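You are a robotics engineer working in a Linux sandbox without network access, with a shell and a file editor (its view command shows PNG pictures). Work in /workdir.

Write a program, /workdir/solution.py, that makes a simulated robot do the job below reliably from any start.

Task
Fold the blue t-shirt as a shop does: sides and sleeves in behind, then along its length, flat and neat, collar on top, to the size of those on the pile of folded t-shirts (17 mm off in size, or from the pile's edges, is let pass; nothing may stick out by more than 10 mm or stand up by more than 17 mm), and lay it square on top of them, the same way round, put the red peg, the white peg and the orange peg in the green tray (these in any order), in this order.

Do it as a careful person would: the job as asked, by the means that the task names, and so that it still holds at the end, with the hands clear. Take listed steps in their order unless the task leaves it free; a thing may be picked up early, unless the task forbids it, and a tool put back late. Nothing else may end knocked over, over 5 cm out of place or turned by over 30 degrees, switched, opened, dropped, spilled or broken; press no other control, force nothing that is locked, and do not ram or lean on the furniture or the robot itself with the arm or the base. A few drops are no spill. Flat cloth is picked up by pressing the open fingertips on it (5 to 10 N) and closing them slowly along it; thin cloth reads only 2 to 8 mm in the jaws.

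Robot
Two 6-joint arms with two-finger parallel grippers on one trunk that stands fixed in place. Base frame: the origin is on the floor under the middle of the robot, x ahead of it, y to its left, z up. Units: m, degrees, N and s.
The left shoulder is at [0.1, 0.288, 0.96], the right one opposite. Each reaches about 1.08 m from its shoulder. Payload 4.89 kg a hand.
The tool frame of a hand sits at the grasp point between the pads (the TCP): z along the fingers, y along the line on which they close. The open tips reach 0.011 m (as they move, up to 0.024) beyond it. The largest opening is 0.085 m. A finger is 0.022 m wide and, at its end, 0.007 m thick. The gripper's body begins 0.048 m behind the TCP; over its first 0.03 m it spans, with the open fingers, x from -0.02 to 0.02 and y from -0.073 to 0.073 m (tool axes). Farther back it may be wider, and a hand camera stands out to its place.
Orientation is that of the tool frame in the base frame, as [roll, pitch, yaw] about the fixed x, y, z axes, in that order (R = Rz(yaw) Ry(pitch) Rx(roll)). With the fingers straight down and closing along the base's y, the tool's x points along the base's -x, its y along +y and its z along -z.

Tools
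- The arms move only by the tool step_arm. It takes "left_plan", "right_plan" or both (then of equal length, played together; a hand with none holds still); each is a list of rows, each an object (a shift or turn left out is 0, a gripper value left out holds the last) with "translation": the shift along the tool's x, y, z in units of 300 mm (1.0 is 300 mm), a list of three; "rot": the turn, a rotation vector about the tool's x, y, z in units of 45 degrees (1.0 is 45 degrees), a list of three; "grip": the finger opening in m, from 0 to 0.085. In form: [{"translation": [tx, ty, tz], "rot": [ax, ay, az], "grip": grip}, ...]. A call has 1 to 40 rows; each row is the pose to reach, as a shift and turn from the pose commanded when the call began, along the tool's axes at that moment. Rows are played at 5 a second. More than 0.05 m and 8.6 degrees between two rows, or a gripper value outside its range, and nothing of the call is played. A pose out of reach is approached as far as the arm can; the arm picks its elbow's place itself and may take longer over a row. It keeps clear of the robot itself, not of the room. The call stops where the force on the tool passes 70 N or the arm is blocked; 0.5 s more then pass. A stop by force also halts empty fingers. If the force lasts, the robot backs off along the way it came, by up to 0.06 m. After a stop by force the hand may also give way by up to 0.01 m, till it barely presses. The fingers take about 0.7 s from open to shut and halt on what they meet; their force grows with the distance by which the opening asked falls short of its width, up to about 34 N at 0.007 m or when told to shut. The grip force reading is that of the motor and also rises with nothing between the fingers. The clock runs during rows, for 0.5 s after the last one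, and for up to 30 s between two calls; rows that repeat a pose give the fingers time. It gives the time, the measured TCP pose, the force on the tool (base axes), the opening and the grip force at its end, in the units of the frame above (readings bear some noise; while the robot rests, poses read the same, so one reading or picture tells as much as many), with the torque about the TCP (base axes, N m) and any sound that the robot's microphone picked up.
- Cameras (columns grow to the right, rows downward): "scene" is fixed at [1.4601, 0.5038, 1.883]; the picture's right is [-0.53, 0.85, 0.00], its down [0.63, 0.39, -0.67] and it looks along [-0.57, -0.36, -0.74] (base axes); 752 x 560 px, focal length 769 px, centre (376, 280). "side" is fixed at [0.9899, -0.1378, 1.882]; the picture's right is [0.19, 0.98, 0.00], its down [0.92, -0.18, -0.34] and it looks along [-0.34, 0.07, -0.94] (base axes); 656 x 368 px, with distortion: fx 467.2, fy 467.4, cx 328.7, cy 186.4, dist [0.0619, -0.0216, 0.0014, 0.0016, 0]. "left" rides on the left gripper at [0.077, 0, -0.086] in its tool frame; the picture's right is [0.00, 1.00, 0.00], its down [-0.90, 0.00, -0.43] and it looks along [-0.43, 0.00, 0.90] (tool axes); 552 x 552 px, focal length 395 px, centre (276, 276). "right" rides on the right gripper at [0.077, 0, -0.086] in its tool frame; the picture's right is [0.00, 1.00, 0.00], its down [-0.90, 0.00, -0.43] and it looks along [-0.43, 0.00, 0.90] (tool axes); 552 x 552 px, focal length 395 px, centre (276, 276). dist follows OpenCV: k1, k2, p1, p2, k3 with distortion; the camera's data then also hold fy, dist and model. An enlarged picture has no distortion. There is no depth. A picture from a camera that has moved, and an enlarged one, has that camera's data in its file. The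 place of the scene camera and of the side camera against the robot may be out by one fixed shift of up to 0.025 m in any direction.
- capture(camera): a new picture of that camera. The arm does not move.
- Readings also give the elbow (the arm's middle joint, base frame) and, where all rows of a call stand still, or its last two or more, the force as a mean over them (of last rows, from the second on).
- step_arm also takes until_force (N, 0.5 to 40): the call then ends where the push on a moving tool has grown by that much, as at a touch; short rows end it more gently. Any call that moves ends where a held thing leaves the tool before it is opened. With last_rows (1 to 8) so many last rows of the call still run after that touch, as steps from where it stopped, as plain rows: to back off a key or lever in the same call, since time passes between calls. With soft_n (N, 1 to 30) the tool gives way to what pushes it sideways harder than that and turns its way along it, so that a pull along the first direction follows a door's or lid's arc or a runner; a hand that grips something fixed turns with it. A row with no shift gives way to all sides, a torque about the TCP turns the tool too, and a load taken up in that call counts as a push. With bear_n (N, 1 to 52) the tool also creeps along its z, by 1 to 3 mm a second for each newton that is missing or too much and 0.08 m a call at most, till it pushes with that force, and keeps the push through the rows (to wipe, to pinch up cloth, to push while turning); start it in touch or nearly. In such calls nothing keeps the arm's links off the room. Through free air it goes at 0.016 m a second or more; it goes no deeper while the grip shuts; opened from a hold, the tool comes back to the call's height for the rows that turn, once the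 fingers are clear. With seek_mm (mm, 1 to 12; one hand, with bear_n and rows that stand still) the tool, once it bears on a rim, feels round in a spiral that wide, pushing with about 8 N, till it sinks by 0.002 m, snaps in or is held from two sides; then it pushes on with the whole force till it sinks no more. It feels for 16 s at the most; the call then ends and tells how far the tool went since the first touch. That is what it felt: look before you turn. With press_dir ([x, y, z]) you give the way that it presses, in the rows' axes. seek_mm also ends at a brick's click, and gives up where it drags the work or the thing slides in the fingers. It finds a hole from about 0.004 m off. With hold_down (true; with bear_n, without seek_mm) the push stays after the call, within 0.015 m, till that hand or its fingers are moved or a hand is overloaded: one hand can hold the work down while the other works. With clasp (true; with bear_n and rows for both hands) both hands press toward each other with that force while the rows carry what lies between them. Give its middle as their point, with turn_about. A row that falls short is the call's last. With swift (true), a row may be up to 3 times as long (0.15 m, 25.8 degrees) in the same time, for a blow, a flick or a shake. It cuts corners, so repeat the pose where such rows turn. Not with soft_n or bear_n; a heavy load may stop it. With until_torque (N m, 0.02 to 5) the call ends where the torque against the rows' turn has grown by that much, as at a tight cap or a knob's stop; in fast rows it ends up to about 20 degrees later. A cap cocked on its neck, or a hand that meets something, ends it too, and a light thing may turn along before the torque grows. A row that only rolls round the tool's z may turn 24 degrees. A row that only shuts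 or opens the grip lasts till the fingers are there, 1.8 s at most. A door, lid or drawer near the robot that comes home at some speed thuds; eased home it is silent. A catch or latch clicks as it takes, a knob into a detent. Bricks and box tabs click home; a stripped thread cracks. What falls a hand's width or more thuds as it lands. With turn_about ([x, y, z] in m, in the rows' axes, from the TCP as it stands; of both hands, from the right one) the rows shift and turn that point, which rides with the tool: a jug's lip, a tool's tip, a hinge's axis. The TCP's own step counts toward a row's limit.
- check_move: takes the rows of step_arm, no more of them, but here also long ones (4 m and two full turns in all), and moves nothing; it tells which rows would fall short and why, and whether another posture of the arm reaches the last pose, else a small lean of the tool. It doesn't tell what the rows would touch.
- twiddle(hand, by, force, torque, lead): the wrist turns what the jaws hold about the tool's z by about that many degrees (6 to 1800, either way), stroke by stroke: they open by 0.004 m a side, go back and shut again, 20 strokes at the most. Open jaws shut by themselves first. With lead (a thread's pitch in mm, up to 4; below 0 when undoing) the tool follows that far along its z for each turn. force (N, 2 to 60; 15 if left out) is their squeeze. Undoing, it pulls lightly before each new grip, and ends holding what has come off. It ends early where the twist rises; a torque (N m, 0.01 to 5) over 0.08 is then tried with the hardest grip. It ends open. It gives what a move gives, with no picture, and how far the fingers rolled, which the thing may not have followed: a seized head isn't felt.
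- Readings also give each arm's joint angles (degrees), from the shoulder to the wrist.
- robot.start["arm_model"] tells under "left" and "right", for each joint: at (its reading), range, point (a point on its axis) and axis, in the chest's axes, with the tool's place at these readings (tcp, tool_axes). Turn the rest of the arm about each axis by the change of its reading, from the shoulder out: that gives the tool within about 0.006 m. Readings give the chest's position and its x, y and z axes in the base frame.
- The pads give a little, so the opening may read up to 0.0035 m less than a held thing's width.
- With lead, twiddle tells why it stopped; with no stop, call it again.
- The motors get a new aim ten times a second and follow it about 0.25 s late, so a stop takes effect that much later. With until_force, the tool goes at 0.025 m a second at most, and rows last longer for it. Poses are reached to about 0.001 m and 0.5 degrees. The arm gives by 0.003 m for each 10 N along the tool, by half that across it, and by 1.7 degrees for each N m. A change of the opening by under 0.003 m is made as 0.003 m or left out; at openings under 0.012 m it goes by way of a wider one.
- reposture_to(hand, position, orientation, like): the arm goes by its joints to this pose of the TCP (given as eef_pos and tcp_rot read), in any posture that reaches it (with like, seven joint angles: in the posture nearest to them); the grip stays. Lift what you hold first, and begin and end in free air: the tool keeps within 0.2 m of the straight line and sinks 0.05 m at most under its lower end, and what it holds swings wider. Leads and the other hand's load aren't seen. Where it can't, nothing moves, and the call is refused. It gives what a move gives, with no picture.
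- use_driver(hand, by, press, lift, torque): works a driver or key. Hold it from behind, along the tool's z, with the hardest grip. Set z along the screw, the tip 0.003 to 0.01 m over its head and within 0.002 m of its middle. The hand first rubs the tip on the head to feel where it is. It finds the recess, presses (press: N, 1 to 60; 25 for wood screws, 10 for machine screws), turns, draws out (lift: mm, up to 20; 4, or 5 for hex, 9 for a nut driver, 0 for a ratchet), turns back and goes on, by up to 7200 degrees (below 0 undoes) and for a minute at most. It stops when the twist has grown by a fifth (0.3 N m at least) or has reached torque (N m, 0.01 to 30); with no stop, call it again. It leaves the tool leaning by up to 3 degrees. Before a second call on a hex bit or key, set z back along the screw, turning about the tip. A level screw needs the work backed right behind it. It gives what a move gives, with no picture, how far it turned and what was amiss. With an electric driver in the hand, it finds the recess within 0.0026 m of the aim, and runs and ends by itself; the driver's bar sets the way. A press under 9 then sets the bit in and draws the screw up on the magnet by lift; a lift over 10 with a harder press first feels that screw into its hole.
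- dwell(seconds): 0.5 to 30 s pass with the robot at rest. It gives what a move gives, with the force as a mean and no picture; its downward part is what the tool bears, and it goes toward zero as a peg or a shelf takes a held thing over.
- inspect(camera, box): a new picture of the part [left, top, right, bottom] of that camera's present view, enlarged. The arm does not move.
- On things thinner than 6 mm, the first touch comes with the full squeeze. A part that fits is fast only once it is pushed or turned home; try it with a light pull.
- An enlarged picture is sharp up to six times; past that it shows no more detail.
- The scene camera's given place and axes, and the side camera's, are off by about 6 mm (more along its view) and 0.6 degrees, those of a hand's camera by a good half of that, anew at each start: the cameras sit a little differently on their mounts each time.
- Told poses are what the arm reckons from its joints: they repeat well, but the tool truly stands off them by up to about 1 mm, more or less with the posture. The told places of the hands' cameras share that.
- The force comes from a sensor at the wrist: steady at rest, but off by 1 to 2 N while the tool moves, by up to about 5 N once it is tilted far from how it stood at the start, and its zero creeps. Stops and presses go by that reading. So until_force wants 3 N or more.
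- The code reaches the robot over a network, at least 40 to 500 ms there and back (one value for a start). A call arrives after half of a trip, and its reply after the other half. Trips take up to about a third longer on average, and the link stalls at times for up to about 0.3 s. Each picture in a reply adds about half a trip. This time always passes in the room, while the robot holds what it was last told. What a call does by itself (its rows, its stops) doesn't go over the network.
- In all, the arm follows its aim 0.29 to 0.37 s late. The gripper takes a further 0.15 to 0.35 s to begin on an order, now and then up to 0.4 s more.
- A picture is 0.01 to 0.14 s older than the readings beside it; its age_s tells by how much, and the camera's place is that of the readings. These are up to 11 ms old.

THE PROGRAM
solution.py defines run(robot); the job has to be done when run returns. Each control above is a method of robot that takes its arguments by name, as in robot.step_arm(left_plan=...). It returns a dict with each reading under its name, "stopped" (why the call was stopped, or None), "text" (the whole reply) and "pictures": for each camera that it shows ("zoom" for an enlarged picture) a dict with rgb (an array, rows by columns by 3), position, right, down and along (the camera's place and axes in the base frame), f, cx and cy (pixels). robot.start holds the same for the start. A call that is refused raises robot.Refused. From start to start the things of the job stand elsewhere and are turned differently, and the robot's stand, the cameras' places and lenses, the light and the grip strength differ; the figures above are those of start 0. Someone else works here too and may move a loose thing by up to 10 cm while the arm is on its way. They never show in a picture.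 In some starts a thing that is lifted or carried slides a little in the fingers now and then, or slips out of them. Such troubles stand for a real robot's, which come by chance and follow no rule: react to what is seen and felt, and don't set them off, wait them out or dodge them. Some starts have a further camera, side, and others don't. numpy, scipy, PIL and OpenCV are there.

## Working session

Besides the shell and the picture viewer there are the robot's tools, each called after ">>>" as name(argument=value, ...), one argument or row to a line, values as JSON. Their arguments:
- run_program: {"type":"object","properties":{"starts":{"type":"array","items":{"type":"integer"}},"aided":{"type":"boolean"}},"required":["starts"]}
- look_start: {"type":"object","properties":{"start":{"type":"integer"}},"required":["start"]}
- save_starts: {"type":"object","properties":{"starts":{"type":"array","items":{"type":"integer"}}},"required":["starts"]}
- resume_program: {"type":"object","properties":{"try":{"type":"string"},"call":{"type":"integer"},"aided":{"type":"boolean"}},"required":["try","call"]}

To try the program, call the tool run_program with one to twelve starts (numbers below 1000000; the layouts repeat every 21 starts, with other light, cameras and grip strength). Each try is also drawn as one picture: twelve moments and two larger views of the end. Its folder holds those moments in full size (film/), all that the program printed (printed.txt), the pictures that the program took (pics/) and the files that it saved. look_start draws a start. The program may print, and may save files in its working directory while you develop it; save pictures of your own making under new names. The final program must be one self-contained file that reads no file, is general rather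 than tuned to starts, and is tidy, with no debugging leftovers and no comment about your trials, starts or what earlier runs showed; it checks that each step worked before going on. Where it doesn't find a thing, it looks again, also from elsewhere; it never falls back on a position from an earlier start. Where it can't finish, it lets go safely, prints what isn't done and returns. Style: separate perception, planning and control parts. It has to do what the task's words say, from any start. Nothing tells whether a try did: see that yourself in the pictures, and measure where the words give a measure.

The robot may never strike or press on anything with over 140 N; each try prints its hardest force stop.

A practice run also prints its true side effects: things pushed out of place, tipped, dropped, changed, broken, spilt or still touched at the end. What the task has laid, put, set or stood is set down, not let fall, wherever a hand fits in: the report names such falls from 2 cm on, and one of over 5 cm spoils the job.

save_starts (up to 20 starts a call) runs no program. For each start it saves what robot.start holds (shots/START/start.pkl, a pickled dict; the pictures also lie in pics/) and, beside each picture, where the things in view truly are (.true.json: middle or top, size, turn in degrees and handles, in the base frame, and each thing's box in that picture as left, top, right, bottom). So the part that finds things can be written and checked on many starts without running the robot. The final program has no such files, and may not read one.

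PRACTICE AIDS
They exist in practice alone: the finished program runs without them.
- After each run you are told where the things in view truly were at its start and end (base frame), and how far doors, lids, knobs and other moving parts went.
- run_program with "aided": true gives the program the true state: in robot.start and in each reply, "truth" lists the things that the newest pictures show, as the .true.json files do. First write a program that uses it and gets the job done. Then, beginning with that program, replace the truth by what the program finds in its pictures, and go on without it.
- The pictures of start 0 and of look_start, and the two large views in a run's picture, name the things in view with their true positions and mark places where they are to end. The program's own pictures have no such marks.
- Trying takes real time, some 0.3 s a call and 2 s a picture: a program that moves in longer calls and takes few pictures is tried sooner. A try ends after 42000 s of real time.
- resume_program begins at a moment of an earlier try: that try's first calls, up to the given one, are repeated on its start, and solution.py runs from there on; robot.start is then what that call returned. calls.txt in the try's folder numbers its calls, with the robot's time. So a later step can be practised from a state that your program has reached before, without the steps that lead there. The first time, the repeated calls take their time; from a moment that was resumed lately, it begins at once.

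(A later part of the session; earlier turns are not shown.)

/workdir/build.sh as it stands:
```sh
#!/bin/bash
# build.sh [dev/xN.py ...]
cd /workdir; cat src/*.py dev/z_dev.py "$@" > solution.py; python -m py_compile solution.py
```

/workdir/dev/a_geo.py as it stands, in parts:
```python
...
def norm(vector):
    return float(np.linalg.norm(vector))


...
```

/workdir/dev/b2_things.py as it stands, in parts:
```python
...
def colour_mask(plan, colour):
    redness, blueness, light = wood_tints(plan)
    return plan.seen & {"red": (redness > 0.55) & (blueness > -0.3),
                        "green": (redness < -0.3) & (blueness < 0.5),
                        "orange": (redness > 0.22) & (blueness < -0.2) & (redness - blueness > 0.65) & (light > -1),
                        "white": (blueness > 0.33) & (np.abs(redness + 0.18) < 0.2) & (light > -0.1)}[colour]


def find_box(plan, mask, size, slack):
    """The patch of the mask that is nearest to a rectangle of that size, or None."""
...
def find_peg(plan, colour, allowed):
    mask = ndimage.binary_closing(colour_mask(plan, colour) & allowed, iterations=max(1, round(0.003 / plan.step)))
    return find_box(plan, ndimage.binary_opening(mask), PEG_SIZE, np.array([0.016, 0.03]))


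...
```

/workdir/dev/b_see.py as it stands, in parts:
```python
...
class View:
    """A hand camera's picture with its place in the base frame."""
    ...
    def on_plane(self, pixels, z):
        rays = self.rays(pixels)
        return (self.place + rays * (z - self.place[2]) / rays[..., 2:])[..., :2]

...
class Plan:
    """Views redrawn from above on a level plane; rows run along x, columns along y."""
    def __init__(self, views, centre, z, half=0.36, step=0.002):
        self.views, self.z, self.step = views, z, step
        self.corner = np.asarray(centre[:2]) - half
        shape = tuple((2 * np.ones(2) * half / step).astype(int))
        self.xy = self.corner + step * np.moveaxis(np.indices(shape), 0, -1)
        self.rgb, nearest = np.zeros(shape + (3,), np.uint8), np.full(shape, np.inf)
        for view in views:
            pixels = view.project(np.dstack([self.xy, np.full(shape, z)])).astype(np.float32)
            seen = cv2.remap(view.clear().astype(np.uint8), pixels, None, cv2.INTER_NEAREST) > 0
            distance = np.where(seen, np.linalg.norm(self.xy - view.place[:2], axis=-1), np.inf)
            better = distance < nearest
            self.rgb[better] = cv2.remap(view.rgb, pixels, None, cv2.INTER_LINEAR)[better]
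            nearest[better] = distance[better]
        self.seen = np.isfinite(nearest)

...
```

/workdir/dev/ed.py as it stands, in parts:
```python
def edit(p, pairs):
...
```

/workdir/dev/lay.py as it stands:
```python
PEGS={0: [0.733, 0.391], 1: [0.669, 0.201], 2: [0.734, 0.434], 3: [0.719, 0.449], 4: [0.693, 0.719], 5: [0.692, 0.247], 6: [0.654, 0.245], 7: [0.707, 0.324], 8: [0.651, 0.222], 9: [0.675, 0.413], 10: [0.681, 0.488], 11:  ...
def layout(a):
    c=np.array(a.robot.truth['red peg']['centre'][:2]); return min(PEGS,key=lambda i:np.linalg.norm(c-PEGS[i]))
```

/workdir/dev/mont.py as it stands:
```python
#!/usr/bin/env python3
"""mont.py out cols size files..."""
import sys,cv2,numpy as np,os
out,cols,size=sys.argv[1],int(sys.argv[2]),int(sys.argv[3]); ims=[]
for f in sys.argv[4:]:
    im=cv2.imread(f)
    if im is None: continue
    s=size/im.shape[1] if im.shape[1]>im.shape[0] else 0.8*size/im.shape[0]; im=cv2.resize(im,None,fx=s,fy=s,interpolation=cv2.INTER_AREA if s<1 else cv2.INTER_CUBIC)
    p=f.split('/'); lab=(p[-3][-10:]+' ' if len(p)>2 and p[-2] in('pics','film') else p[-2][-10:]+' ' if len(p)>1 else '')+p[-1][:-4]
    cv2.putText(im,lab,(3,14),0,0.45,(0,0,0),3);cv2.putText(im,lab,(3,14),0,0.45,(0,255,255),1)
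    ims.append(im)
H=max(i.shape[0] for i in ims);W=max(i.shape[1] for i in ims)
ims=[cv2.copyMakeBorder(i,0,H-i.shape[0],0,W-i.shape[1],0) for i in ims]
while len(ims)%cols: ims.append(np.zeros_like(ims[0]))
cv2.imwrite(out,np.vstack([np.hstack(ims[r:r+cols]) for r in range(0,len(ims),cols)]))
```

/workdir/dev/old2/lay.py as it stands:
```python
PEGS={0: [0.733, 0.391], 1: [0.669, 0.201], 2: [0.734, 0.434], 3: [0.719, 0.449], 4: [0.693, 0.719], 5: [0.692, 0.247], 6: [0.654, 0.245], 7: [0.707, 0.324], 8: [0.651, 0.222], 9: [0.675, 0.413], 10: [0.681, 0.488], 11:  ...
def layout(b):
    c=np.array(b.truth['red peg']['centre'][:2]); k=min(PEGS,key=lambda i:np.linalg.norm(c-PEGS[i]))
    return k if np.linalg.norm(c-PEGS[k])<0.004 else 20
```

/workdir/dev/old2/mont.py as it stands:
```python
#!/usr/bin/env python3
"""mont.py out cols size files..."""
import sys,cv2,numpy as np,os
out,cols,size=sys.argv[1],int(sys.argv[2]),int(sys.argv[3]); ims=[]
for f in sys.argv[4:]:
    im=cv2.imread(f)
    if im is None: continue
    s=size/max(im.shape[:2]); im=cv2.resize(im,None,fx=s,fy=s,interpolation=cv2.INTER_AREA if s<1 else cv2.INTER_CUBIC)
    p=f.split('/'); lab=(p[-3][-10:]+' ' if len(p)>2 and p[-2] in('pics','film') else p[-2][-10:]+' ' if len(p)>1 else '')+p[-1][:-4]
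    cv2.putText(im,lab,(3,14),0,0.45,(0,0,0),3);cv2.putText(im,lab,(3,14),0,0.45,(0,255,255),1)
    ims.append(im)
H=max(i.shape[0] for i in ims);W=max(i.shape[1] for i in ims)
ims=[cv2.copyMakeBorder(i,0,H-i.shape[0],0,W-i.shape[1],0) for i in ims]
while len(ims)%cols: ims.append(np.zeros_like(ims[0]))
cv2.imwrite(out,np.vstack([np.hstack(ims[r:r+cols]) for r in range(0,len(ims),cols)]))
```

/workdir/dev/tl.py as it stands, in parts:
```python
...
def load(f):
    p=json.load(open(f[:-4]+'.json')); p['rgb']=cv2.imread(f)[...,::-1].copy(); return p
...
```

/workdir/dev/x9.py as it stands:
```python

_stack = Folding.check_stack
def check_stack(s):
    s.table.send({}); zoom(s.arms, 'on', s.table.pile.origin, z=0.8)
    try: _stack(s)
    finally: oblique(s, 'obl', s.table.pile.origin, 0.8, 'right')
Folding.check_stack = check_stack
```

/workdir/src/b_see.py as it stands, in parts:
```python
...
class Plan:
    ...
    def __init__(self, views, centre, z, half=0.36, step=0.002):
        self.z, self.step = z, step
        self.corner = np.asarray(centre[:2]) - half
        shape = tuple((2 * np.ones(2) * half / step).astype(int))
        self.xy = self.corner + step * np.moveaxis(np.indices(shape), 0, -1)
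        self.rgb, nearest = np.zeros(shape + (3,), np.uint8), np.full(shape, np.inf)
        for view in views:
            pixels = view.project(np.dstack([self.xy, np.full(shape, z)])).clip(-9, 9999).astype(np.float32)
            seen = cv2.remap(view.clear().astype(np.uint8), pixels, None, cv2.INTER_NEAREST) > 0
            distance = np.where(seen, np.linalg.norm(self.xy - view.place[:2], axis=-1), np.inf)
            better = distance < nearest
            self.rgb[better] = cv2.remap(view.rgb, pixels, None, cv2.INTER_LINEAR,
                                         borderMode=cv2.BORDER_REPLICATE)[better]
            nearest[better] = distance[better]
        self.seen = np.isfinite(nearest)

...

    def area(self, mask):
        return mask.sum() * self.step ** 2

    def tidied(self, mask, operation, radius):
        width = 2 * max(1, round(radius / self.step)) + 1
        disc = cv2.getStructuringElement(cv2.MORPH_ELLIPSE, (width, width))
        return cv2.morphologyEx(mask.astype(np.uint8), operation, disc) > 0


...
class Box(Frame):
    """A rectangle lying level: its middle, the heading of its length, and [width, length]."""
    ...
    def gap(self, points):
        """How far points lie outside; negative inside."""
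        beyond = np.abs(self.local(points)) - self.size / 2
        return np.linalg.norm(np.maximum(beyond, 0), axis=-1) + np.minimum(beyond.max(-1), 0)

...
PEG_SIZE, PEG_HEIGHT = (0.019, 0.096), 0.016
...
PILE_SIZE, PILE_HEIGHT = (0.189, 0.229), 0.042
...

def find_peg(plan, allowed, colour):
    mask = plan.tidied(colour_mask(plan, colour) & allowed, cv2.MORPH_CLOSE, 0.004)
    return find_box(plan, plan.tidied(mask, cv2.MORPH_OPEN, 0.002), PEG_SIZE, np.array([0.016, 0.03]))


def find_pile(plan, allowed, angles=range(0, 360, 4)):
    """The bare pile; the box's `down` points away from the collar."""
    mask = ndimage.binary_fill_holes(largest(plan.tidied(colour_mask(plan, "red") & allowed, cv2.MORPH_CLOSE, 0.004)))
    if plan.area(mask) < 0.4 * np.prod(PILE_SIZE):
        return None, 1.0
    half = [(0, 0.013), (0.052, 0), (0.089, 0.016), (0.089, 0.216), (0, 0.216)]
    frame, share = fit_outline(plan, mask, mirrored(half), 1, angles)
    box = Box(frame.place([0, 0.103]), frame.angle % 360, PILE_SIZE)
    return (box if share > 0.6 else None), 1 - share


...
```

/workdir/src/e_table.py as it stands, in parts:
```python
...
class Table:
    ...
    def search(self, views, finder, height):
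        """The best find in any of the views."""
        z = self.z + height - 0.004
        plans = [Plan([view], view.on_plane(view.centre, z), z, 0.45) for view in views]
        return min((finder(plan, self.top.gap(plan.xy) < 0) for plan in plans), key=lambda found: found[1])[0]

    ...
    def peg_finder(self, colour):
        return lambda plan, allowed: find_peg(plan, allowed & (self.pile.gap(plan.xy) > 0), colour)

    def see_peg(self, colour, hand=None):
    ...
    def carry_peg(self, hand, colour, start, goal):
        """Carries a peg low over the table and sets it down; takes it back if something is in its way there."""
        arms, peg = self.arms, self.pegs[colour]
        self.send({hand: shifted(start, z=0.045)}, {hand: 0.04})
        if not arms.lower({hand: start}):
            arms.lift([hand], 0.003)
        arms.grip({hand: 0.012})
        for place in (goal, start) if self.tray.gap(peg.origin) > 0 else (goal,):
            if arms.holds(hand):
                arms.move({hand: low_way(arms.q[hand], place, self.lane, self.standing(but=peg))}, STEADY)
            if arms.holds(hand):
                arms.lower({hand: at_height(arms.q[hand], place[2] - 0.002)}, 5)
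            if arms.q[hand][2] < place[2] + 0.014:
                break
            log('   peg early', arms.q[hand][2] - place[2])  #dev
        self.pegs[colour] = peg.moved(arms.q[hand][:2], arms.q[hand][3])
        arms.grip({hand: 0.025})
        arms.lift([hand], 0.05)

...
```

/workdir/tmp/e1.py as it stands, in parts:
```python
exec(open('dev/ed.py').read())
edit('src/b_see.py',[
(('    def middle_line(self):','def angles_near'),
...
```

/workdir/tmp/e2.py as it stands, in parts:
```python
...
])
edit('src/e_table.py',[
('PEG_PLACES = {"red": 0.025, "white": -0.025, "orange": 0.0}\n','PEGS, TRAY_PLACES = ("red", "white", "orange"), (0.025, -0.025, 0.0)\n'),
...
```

View /tmp/m.png

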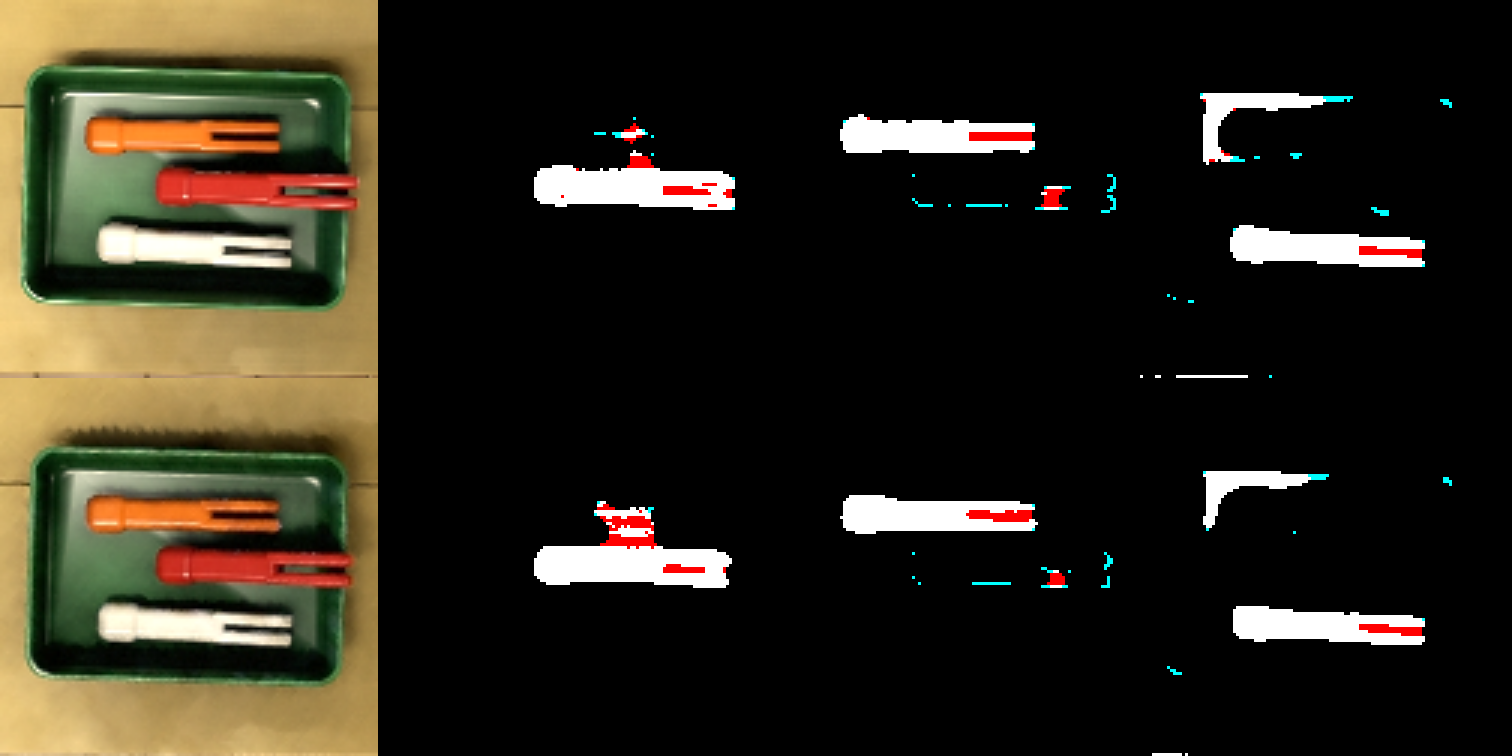

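```bash
cd /workdir && cat > /tmp/p2.py <<'EOF'
exec(open('/workdir/dev/tl.py').read())
def log(*a): pass
SL=np.array([0.016,0.03])
def v0(plan,col): return find_peg(plan,True,col)
def v1(plan,col):
    m=colour_mask(plan,col)
    if col=='red': m&=~colour_mask(plan,'orange')
    return find_box(plan,plan.tidied(plan.tidied(m, cv2.MORPH_CLOSE, 0.004), cv2.MORPH_OPEN, 0.002),PEG_SIZE,SL)
def v2(plan,col):
    m=colour_mask(plan,col)
    labels,_=ndimage.label(m); m&=np.bincount(labels.ravel())[labels]*plan.step**2>0.15*np.prod(PEG_SIZE)
    return find_box(plan,plan.tidied(plan.tidied(m, cv2.MORPH_CLOSE, 0.004), cv2.MORPH_OPEN, 0.002),PEG_SIZE,SL)
def v3(plan,col):
    m=colour_mask(plan,col); light=plan.rgb.max(-1)
    bright=m&(light>0.7*ndimage.maximum_filter(light*m,int(0.04/plan.step)))
    return min((find_box(plan,plan.tidied(plan.tidied(k, cv2.MORPH_CLOSE, 0.004), cv2.MORPH_OPEN, 0.002),PEG_SIZE,SL) for k in (m,bright)),key=lambda f:f[1])
def one(f):
    p=load(f); v=View(p,np.array(p['gains'])); z=0.752; col=f.split('_')[-2]
    c=v.on_plane(v.centre-[0,90],z)
    plan=Plan([v],c,z,0.12,0.0015)
    return f,[g(plan,col) for g in (v0,v1,v2,v3)]
from multiprocessing import Pool
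fs=sorted(glob.glob('runs/02[89]*/v*_peg.png')+glob.glob('runs/03*/v*_peg.png'))
R=Pool(2).map(one,fs); M=np.array([[x[1] for x in r] for f,r in R])
print(len(fs),'missed',(M>=1).sum(0),'>0.4',(M>0.4).sum(0),np.median(M,0))
for f,r in R:
    if max(x[1] for x in r)>0.4 and min(x[1] for x in r)<1: print(f[5:],[round(x[1],2) for x in r],[x[0] and x[0].origin for x in r])
EOF
python /tmp/p2.py
```

```text
604 missed [40 39 37 35] >0.4 [55 55 50 44] [0.117 0.118 0.116 0.108]
028_start47/v029_the_orange_peg.png [0.11, 0.11, 1.0, 0.1] [array([ 0.674, -0.003]), array([ 0.674, -0.003]), None, array([ 0.673, -0.003])]
028_start51/v330_the_orange_peg.png [0.45, 0.45, 0.19, 0.26] [array([ 0.678, -0.492]), array([ 0.678, -0.492]), array([ 0.673, -0.492]), array([ 0.672, -0.492])]
028_start61/v277_the_orange_peg.png [1.0, 1.0, 0.11, 0.25] [None, None, array([ 0.677, -0.795]), array([ 0.678, -0.796])]
029_start65/v301_the_red_peg.png [0.43, 0.43, 0.43, 0.43] [array([ 0.715, -0.003]), array([ 0.715, -0.003]), array([ 0.715, -0.003]), array([ 0.715, -0.003])]
029_start69/v407_the_orange_peg.png [0.5, 0.5, 0.06, 0.39] [array([ 0.68 , -0.684]), array([ 0.68 , -0.684]), array([ 0.676, -0.684]), array([ 0.676, -0.686])]
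029_start73/v292_the_white_peg.png [0.56, 0.56, 1.0, 0.56] [array([0.569, 0.525]), array([0.569, 0.525]), None, array([0.569, 0.525])]
029_start73/v324_the_white_peg.png [0.43, 0.43, 0.43, 0.43] [array([ 0.803, -0.292]), array([ 0.803, -0.292]), array([ 0.803, -0.292]), array([ 0.803, -0.292])]
029_start73/v326_the_white_peg.png [0.48, 0.48, 0.48, 0.48] [array([ 0.802, -0.299]), array([ 0.802, -0.299]), array([ 0.802, -0.299]), array([ 0.802, -0.299])]
029_start81/v028_the_orange_peg.png [0.12, 0.12, 0.73, 0.12] [array([0.681, 0.154]), array([0.681, 0.154]), array([0.688, 0.161]), array([0.681, 0.154])]
029_start83/v723_the_white_peg.png [0.76, 0.76, 0.76, 0.76] [array([ 0.651, -0.611]), array([ 0.651, -0.611]), array([ 0.651, -0.611]), array([ 0.651, -0.611])]
029_start83/v805_the_white_peg.png [0.75, 0.75, 0.75, 0.75] [array([ 0.68, -0.61]), array([ 0.68, -0.61]), array([ 0.68, -0.61]), array([ 0.68, -0.61])]
030_start91/v055_the_red_peg.png [0.43, 0.43, 0.43, 0.43] [array([0.705, 0.002]), array([0.705, 0.002]), array([0.705, 0.002]), array([0.705, 0.002])]
030_start91/v259_the_red_peg.png [0.48, 0.52, 0.48, 0.48] [array([ 0.693, -0.521]), array([ 0.693, -0.521]), array([ 0.693, -0.521]), array([ 0.693, -0.521])]
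030_start93/v445_the_white_peg.png [0.91, 0.91, 0.91, 0.16] [array([ 0.79 , -0.431]), array([ 0.79 , -0.431]), array([ 0.79 , -0.431]), array([ 0.672, -0.489])]
030_start93/v447_the_white_peg.png [0.62, 0.62, 0.62, 0.11] [array([ 0.79 , -0.429]), array([ 0.79 , -0.429]), array([ 0.79 , -0.429]), array([ 0.672, -0.492])]
030_start93/v449_the_white_peg.png [1.0, 1.0, 0.71, 0.25] [None, None, array([ 0.571, -0.45 ]), array([ 0.674, -0.488])]
030_start94/v315_the_white_peg.png [0.96, 0.96, 0.73, 0.25] [array([ 0.672, -0.383]), array([ 0.672, -0.383]), array([ 0.669, -0.38 ]), array([ 0.668, -0.384])]
030_start94/v317_the_white_peg.png [0.56, 0.56, 0.14, 0.25] [array([ 0.675, -0.389]), array([ 0.675, -0.389]), array([ 0.669, -0.389]), array([ 0.669, -0.389])]
031_start0/v081_the_red_peg.png [0.61, 0.61, 0.16, 0.3] [array([ 0.729, -0.58 ]), array([ 0.729, -0.58 ]), array([ 0.724, -0.58 ]), array([ 0.723, -0.581])]
031_start0/v083_the_red_peg.png [1.0, 1.0, 0.02, 0.48] [None, None, array([ 0.726, -0.581]), array([ 0.724, -0.581])]
031_start0/v134_the_red_peg.png [1.0, 0.66, 0.05, 0.29] [None, array([ 0.729, -0.577]), array([ 0.724, -0.578]), array([ 0.723, -0.577])]
031_start0/v136_the_red_peg.png [1.0, 1.0, 0.04, 0.39] [None, None, array([ 0.726, -0.579]), array([ 0.725, -0.579])]
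031_start3/v093_the_red_peg.png [0.32, 0.32, 0.48, 0.32] [array([ 0.717, -0.064]), array([ 0.717, -0.064]), array([ 0.717, -0.063]), array([ 0.717, -0.064])]
```

```bash
cd /workdir && cat > /tmp/e.py <<'EOF'
exec(open('dev/ed.py').read())
edit('src/e_table.py',[('place[2] + 0.014:','place[2] + 0.0175:'),
('''        return lambda plan, allowed: find_peg(plan, allowed & (self.pile.gap(plan.xy) > 0), colour)
''','''        top = self.z + PILE_HEIGHT + 0.014 * self.topped
        return lambda plan, allowed: find_peg(plan, allowed & ~plan.hidden_by(self.pile, top), colour)
''')])
edit('src/b_see.py',[('        self.z, self.step = z, step\n','        self.views, self.z, self.step = views, z, step\n'),
('''    def area(self, mask):''','''    def hidden_by(self, box, top):
        """The cells at which the first view shows a box that reaches up to `top`."""
        eye = self.views[0].place
        at_top = self.xy + (eye[:2] - self.xy) * (top - self.z) / (eye[2] - self.z)
        return np.minimum(box.gap(self.xy), box.gap(at_top)) < 0.006

    def area(self, mask):'''),
(('def find_peg(','def find_pile('),'''def find_peg(plan, allowed, colour):
    """The bright part of the mask is tried, too, since shade and sheen beside a peg may pass for its colour."""
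    mask, light = colour_mask(plan, colour) & allowed, plan.rgb.max(-1)
    bright = mask & (light > 0.7 * ndimage.maximum_filter(light * mask, int(0.04 / plan.step)))
    parts = [plan.tidied(plan.tidied(part, cv2.MORPH_CLOSE, 0.004), cv2.MORPH_OPEN, 0.002) for part in (mask, bright)]
    return min((find_box(plan, part, PEG_SIZE, np.array([0.016, 0.03])) for part in parts), key=lambda found: found[1])


''')])
EOF
python /tmp/e.py; cat > /tmp/p3.py <<'EOF'
exec(open('/workdir/dev/tl.py').read())
import re
def log(*a): pass
def jobs(d):
    out=[];pile=None;top=False;L=open(d+'/log.txt').read().split('\n');tray=None
    tr=[l for l in L if 'found tray' in l]
    if not tr: return []
    tx=float(re.search(r'\[ *(\S+)',tr[0])[1])
    for l,n in zip(L,L[1:]):
        m=re.match(r'   found pile \[ *(\S+) +(\S+?) *\] (\S+)',l)
        if m: pile=Box([float(m[1]),float(m[2])],float(m[3]),PILE_SIZE)
        if 'ZOOM on' in l: top=True
        m=re.match(r'#(\d+) PIC \w+ the_(\w+)_peg',l)
        k=re.match(r'   found \w+ peg \[ *(\S+) +(\S+?) *\]',n)
        if m: out.append((f'{d}/v{int(m[1]):03d}_the_{m[2]}_peg.png',m[2],pile,top,k and np.array([float(k[1]),float(k[2])]),tx))
    return out
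def one(j):
    f,col,pile,top,old,tx=j
    p=load(f); v=View(p,np.array(p['gains'])); z=0.752
    plan=Plan([v],v.on_plane(v.centre-[0,90],z),z,0.26,0.0015)
    ok=(plan.xy[...,0]>tx-0.1)&(plan.xy[...,0]<tx+0.6)&~plan.hidden_by(pile,0.74+PILE_HEIGHT+0.014*top)
    b,m=find_peg(plan,ok,col)
    b2,m2=find_peg(plan,ok&(b.gap(plan.xy)>0.01),col) if b else (None,1)
    return f,old,b and b.origin,m,b2 and b2.origin,m2
from multiprocessing import Pool
js=[j for d in sorted(glob.glob('runs/02[89]*')+glob.glob('runs/03*')) for j in jobs(d)]
R=Pool(2).map(one,js); print(len(R))
for f,old,new,m,b2,m2 in R:
    if old is None or new is None or norm(old-new)>0.004 or b2 is not None: print(f[5:],old,new,round(m,2),'2nd',b2,round(m2,2))
EOF
python /tmp/p3.py
```

```text
598
028_start42/v286_the_white_peg.png [0.697 0.438] [0.698 0.438] 0.1 2nd [0.915 0.521] 0.96
028_start45/v243_the_white_peg.png [0.701 0.397] [0.701 0.398] 0.15 2nd [0.632 0.344] 0.82
028_start51/v048_the_orange_peg.png [0.643 0.518] [0.642 0.519] 0.03 2nd [0.629 0.576] 0.74
028_start51/v288_the_orange_peg.png [0.642 0.519] [0.642 0.518] 0.03 2nd [0.633 0.577] 0.75
028_start51/v330_the_orange_peg.png [ 0.677 -0.492] [ 0.672 -0.492] 0.24 2nd None 1.0
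028_start54/v028_the_white_peg.png [0.679 0.122] [0.681 0.122] 0.04 2nd [0.645 0.298] 0.25
028_start61/v277_the_orange_peg.png None [ 0.679 -0.795] 0.19 2nd None 1.0
029_start65/v037_the_white_peg.png [0.697 0.471] [0.697 0.47 ] 0.12 2nd [0.678 0.651] 0.24
029_start65/v317_the_white_peg.png [0.697 0.469] [0.697 0.471] 0.12 2nd [0.679 0.646] 0.21
029_start65/v366_the_orange_peg.png [ 0.739 -0.445] [ 0.734 -0.445] 0.25 2nd None 1.0
029_start67/v017_the_orange_peg.png [0.713 0.487] [0.713 0.487] 0.14 2nd [0.815 0.647] 0.57
029_start67/v623_the_white_peg.png [0.672 0.61 ] [0.672 0.611] 0.01 2nd [0.588 0.742] 0.72
029_start73/v265_the_red_peg.png [0.716 0.646] [0.716 0.657] 0.3 2nd None 1.0
029_start73/v292_the_white_peg.png None None 1.0 2nd None 1
029_start73/v294_the_white_peg.png None None 1.0 2nd None 1
029_start73/v296_the_white_peg.png None None 1.0 2nd None 1
029_start73/v307_the_white_peg.png None None 1.0 2nd None 1
029_start73/v309_the_white_peg.png None None 1.0 2nd None 1
029_start73/v311_the_white_peg.png None None 1.0 2nd None 1
029_start73/v322_the_white_peg.png None None 1.0 2nd None 1
029_start73/v324_the_white_peg.png None None 1.0 2nd None 1
029_start73/v326_the_white_peg.png None None 1.0 2nd None 1
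029_start79/v519_the_orange_peg.png [ 0.678 -0.791] [ 0.682 -0.793] 0.31 2nd None 1.0
029_start83/v037_the_white_peg.png [0.645 0.389] [0.646 0.389] 0.16 2nd [0.628 0.56 ] 0.19
029_start83/v672_the_white_peg.png [0.646 0.39 ] [0.626 0.563] 0.11 2nd [0.646 0.389] 0.16
029_start83/v723_the_white_peg.png [ 0.849 -0.574] [ 0.651 -0.612] 0.83 2nd [ 0.615 -0.451] 0.98
029_start83/v733_the_white_peg.png None None 1.0 2nd None 1
029_start83/v735_the_white_peg.png [ 0.849 -0.581] None 1.0 2nd None 1
029_start83/v743_the_white_peg.png [ 0.849 -0.581] None 1.0 2nd None 1
029_start83/v753_the_white_peg.png [ 0.849 -0.581] None 1.0 2nd None 1
029_start83/v761_the_white_peg.png [ 0.849 -0.579] None 1.0 2nd None 1
029_start83/v771_the_white_peg.png [ 0.85  -0.573] None 1.0 2nd None 1
029_start83/v779_the_white_peg.png [ 0.85 -0.57] None 1.0 2nd None 1
029_start83/v789_the_white_peg.png None None 1.0 2nd None 1
029_start83/v791_the_white_peg.png None None 1.0 2nd None 1
029_start83/v793_the_white_peg.png [ 0.85 -0.57] [ 0.651 -0.616] 0.89 2nd None 1.0
029_start83/v801_the_white_peg.png None None 1.0 2nd None 1
029_start83/v803_the_white_peg.png None None 1.0 2nd None 1
029_start83/v805_the_white_peg.png None None 1.0 2nd None 1
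029_start83/v816_the_white_peg.png None None 1.0 2nd None 1
029_start83/v818_the_white_peg.png None None 1.0 2nd None 1
029_start83/v825_the_orange_peg.png None None 1.0 2nd None 1
029_start83/v827_the_orange_peg.png None None 1.0 2nd None 1
029_start83/v829_the_orange_peg.png None None 1.0 2nd None 1
030_start86/v308_the_white_peg.png [ 0.712 -0.433] [ 0.713 -0.433] 0.16 2nd [ 0.84  -0.465] 0.66
030_start87/v026_the_white_peg.png [0.703 0.504] [0.703 0.504] 0.06 2nd [0.635 0.444] 0.91
030_start92/v039_the_red_peg.png [0.654 0.218] [0.654 0.219] 0.01 2nd [0.836 0.207] 0.66
030_start93/v028_the_white_peg.png [0.666 0.315] [0.667 0.315] 0.08 2nd [0.583 0.282] 0.81
030_start93/v392_the_red_peg.png [0.643 0.384] [0.642 0.385] 0.13 2nd [0.824 0.188] 0.94
030_start93/v445_the_white_peg.png None [ 0.671 -0.49 ] 0.16 2nd None 1.0
030_start93/v447_the_white_peg.png None [ 0.67  -0.493] 0.16 2nd None 1.0
030_start93/v449_the_white_peg.png [ 0.581 -0.41 ] [ 0.674 -0.488] 0.27 2nd None 1.0
030_start94/v315_the_white_peg.png None [ 0.669 -0.385] 0.16 2nd None 1.0
030_start94/v317_the_white_peg.png [ 0.675 -0.389] [ 0.669 -0.389] 0.25 2nd None 1.0
031_start0/v081_the_red_peg.png None [ 0.723 -0.58 ] 0.32 2nd None 1.0
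031_start0/v083_the_red_peg.png [ 1.033 -0.331] None 1.0 2nd None 1
031_start0/v091_the_red_peg.png None None 1.0 2nd None 1
031_start0/v093_the_red_peg.png None None 1.0 2nd None 1
031_start0/v095_the_red_peg.png None None 1.0 2nd None 1
031_start0/v119_the_red_peg.png None None 1.0 2nd None 1
031_start0/v121_the_red_peg.png None None 1.0 2nd None 1
031_start0/v123_the_red_peg.png None None 1.0 2nd None 1
031_start0/v134_the_red_peg.png None [ 0.723 -0.575] 0.31 2nd None 1.0
031_start0/v136_the_red_peg.png [ 1.035 -0.328] [ 0.724 -0.578] 0.49 2nd None 1.0
031_start0/v140_the_red_peg.png None None 1.0 2nd None 1
031_start0/v142_the_red_peg.png None None 1.0 2nd None 1
031_start0/v144_the_red_peg.png None None 1.0 2nd None 1
031_start3/v046_the_white_peg.png [0.701 0.399] [0.701 0.399] 0.05 2nd [0.634 0.531] 0.81
```

```bash
cd /workdir && python dev/mont.py /tmp/m.png 4 450 runs/029_start83/v672_the_white_peg.png runs/029_start65/v037_the_white_peg.png runs/028_start54/v028_the_white_peg.png runs/030_start93/v449_the_white_peg.png runs/030_start93/v445_the_white_peg.png runs/029_start73/v265_the_red_peg.png runs/030_start86/v308_the_white_peg.png runs/029_start67/v017_the_orange_peg.png; grep -A28 "#449 PIC" runs/030_start93/log.txt | cut -c1-130
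```

```text
#449 PIC right the_white_peg
   found white peg [ 0.581 -0.41 ] -90.0
#450 t1007+3.7 9r R5963 | r [ 0.581 -0.41   0.791] [90  0  0] F[-0.9 -0.5 -0.5] w0.0403  
#451 t1010+2.9 3r R5965 | r [ 0.581 -0.41   0.746] [90  0  0] F[-1.2 -0.2 -0.2] w0.0403  
#452 t1011+1.6 1r R5966 | r [ 0.581 -0.41   0.746] [90  0  0] F[-1.  -0.2  0. ] w0.0125  
#453 t1013+1.7 1r R5967 | r [ 0.581 -0.41   0.746] [90  0  0] F[-1.2 -0.3 -0.2] w0.0251  
#454 t1015+1.7 3r R5968 | r [ 0.581 -0.41   0.795] [90  0  0] F[-1.2 -0.2 -0.6] w0.0251  
#455 t1017+2.2 6r R5970 | r [ 0.728 -0.488  0.931] [  0 -12   0] F[-2.2  0.6  0.2] w0.0847  
#456 PIC right the_tray
   found tray [ 0.676 -0.488] -90.0
#457 t1019+2.3 2r R5972 | r [ 0.634 -0.411  0.912] [  0 -12   0] F[-2.   0.4  0.6] w0.0847  
#458 PIC right the_white_peg
   found white peg [ 0.673 -0.49 ] -90.0
#459 t1022+3.2 3r R5975  
```

View /tmp/m.png

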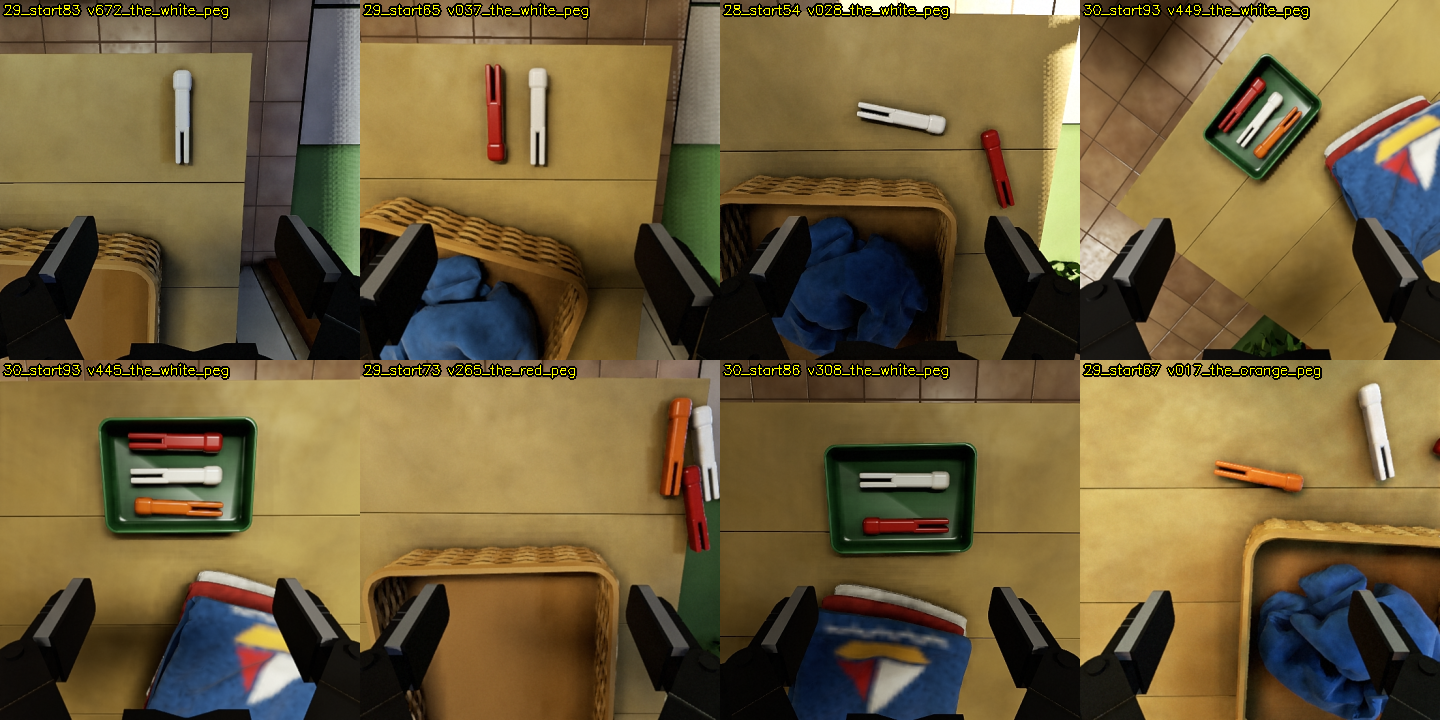

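```bash
cd /workdir && ./build.sh dev/lay.py && python dev/fake3.py "[0,4,11,13]" 1 2>&1 | grep -vE "^  pile|push|pinch off" | cut -c1-160; rm -rf dev/src32; cp -r src dev/src32; ./build.sh dev/lay.py dev/res.py dev/x9.py
```

```text
layout 0
  clock 545 calls 324 cpu 6
layout 4
  clock 481 calls 277 cpu 4
layout 11
  clock 467 calls 271 cpu 4
layout 13
  clock 553 calls 322 cpu 5
```

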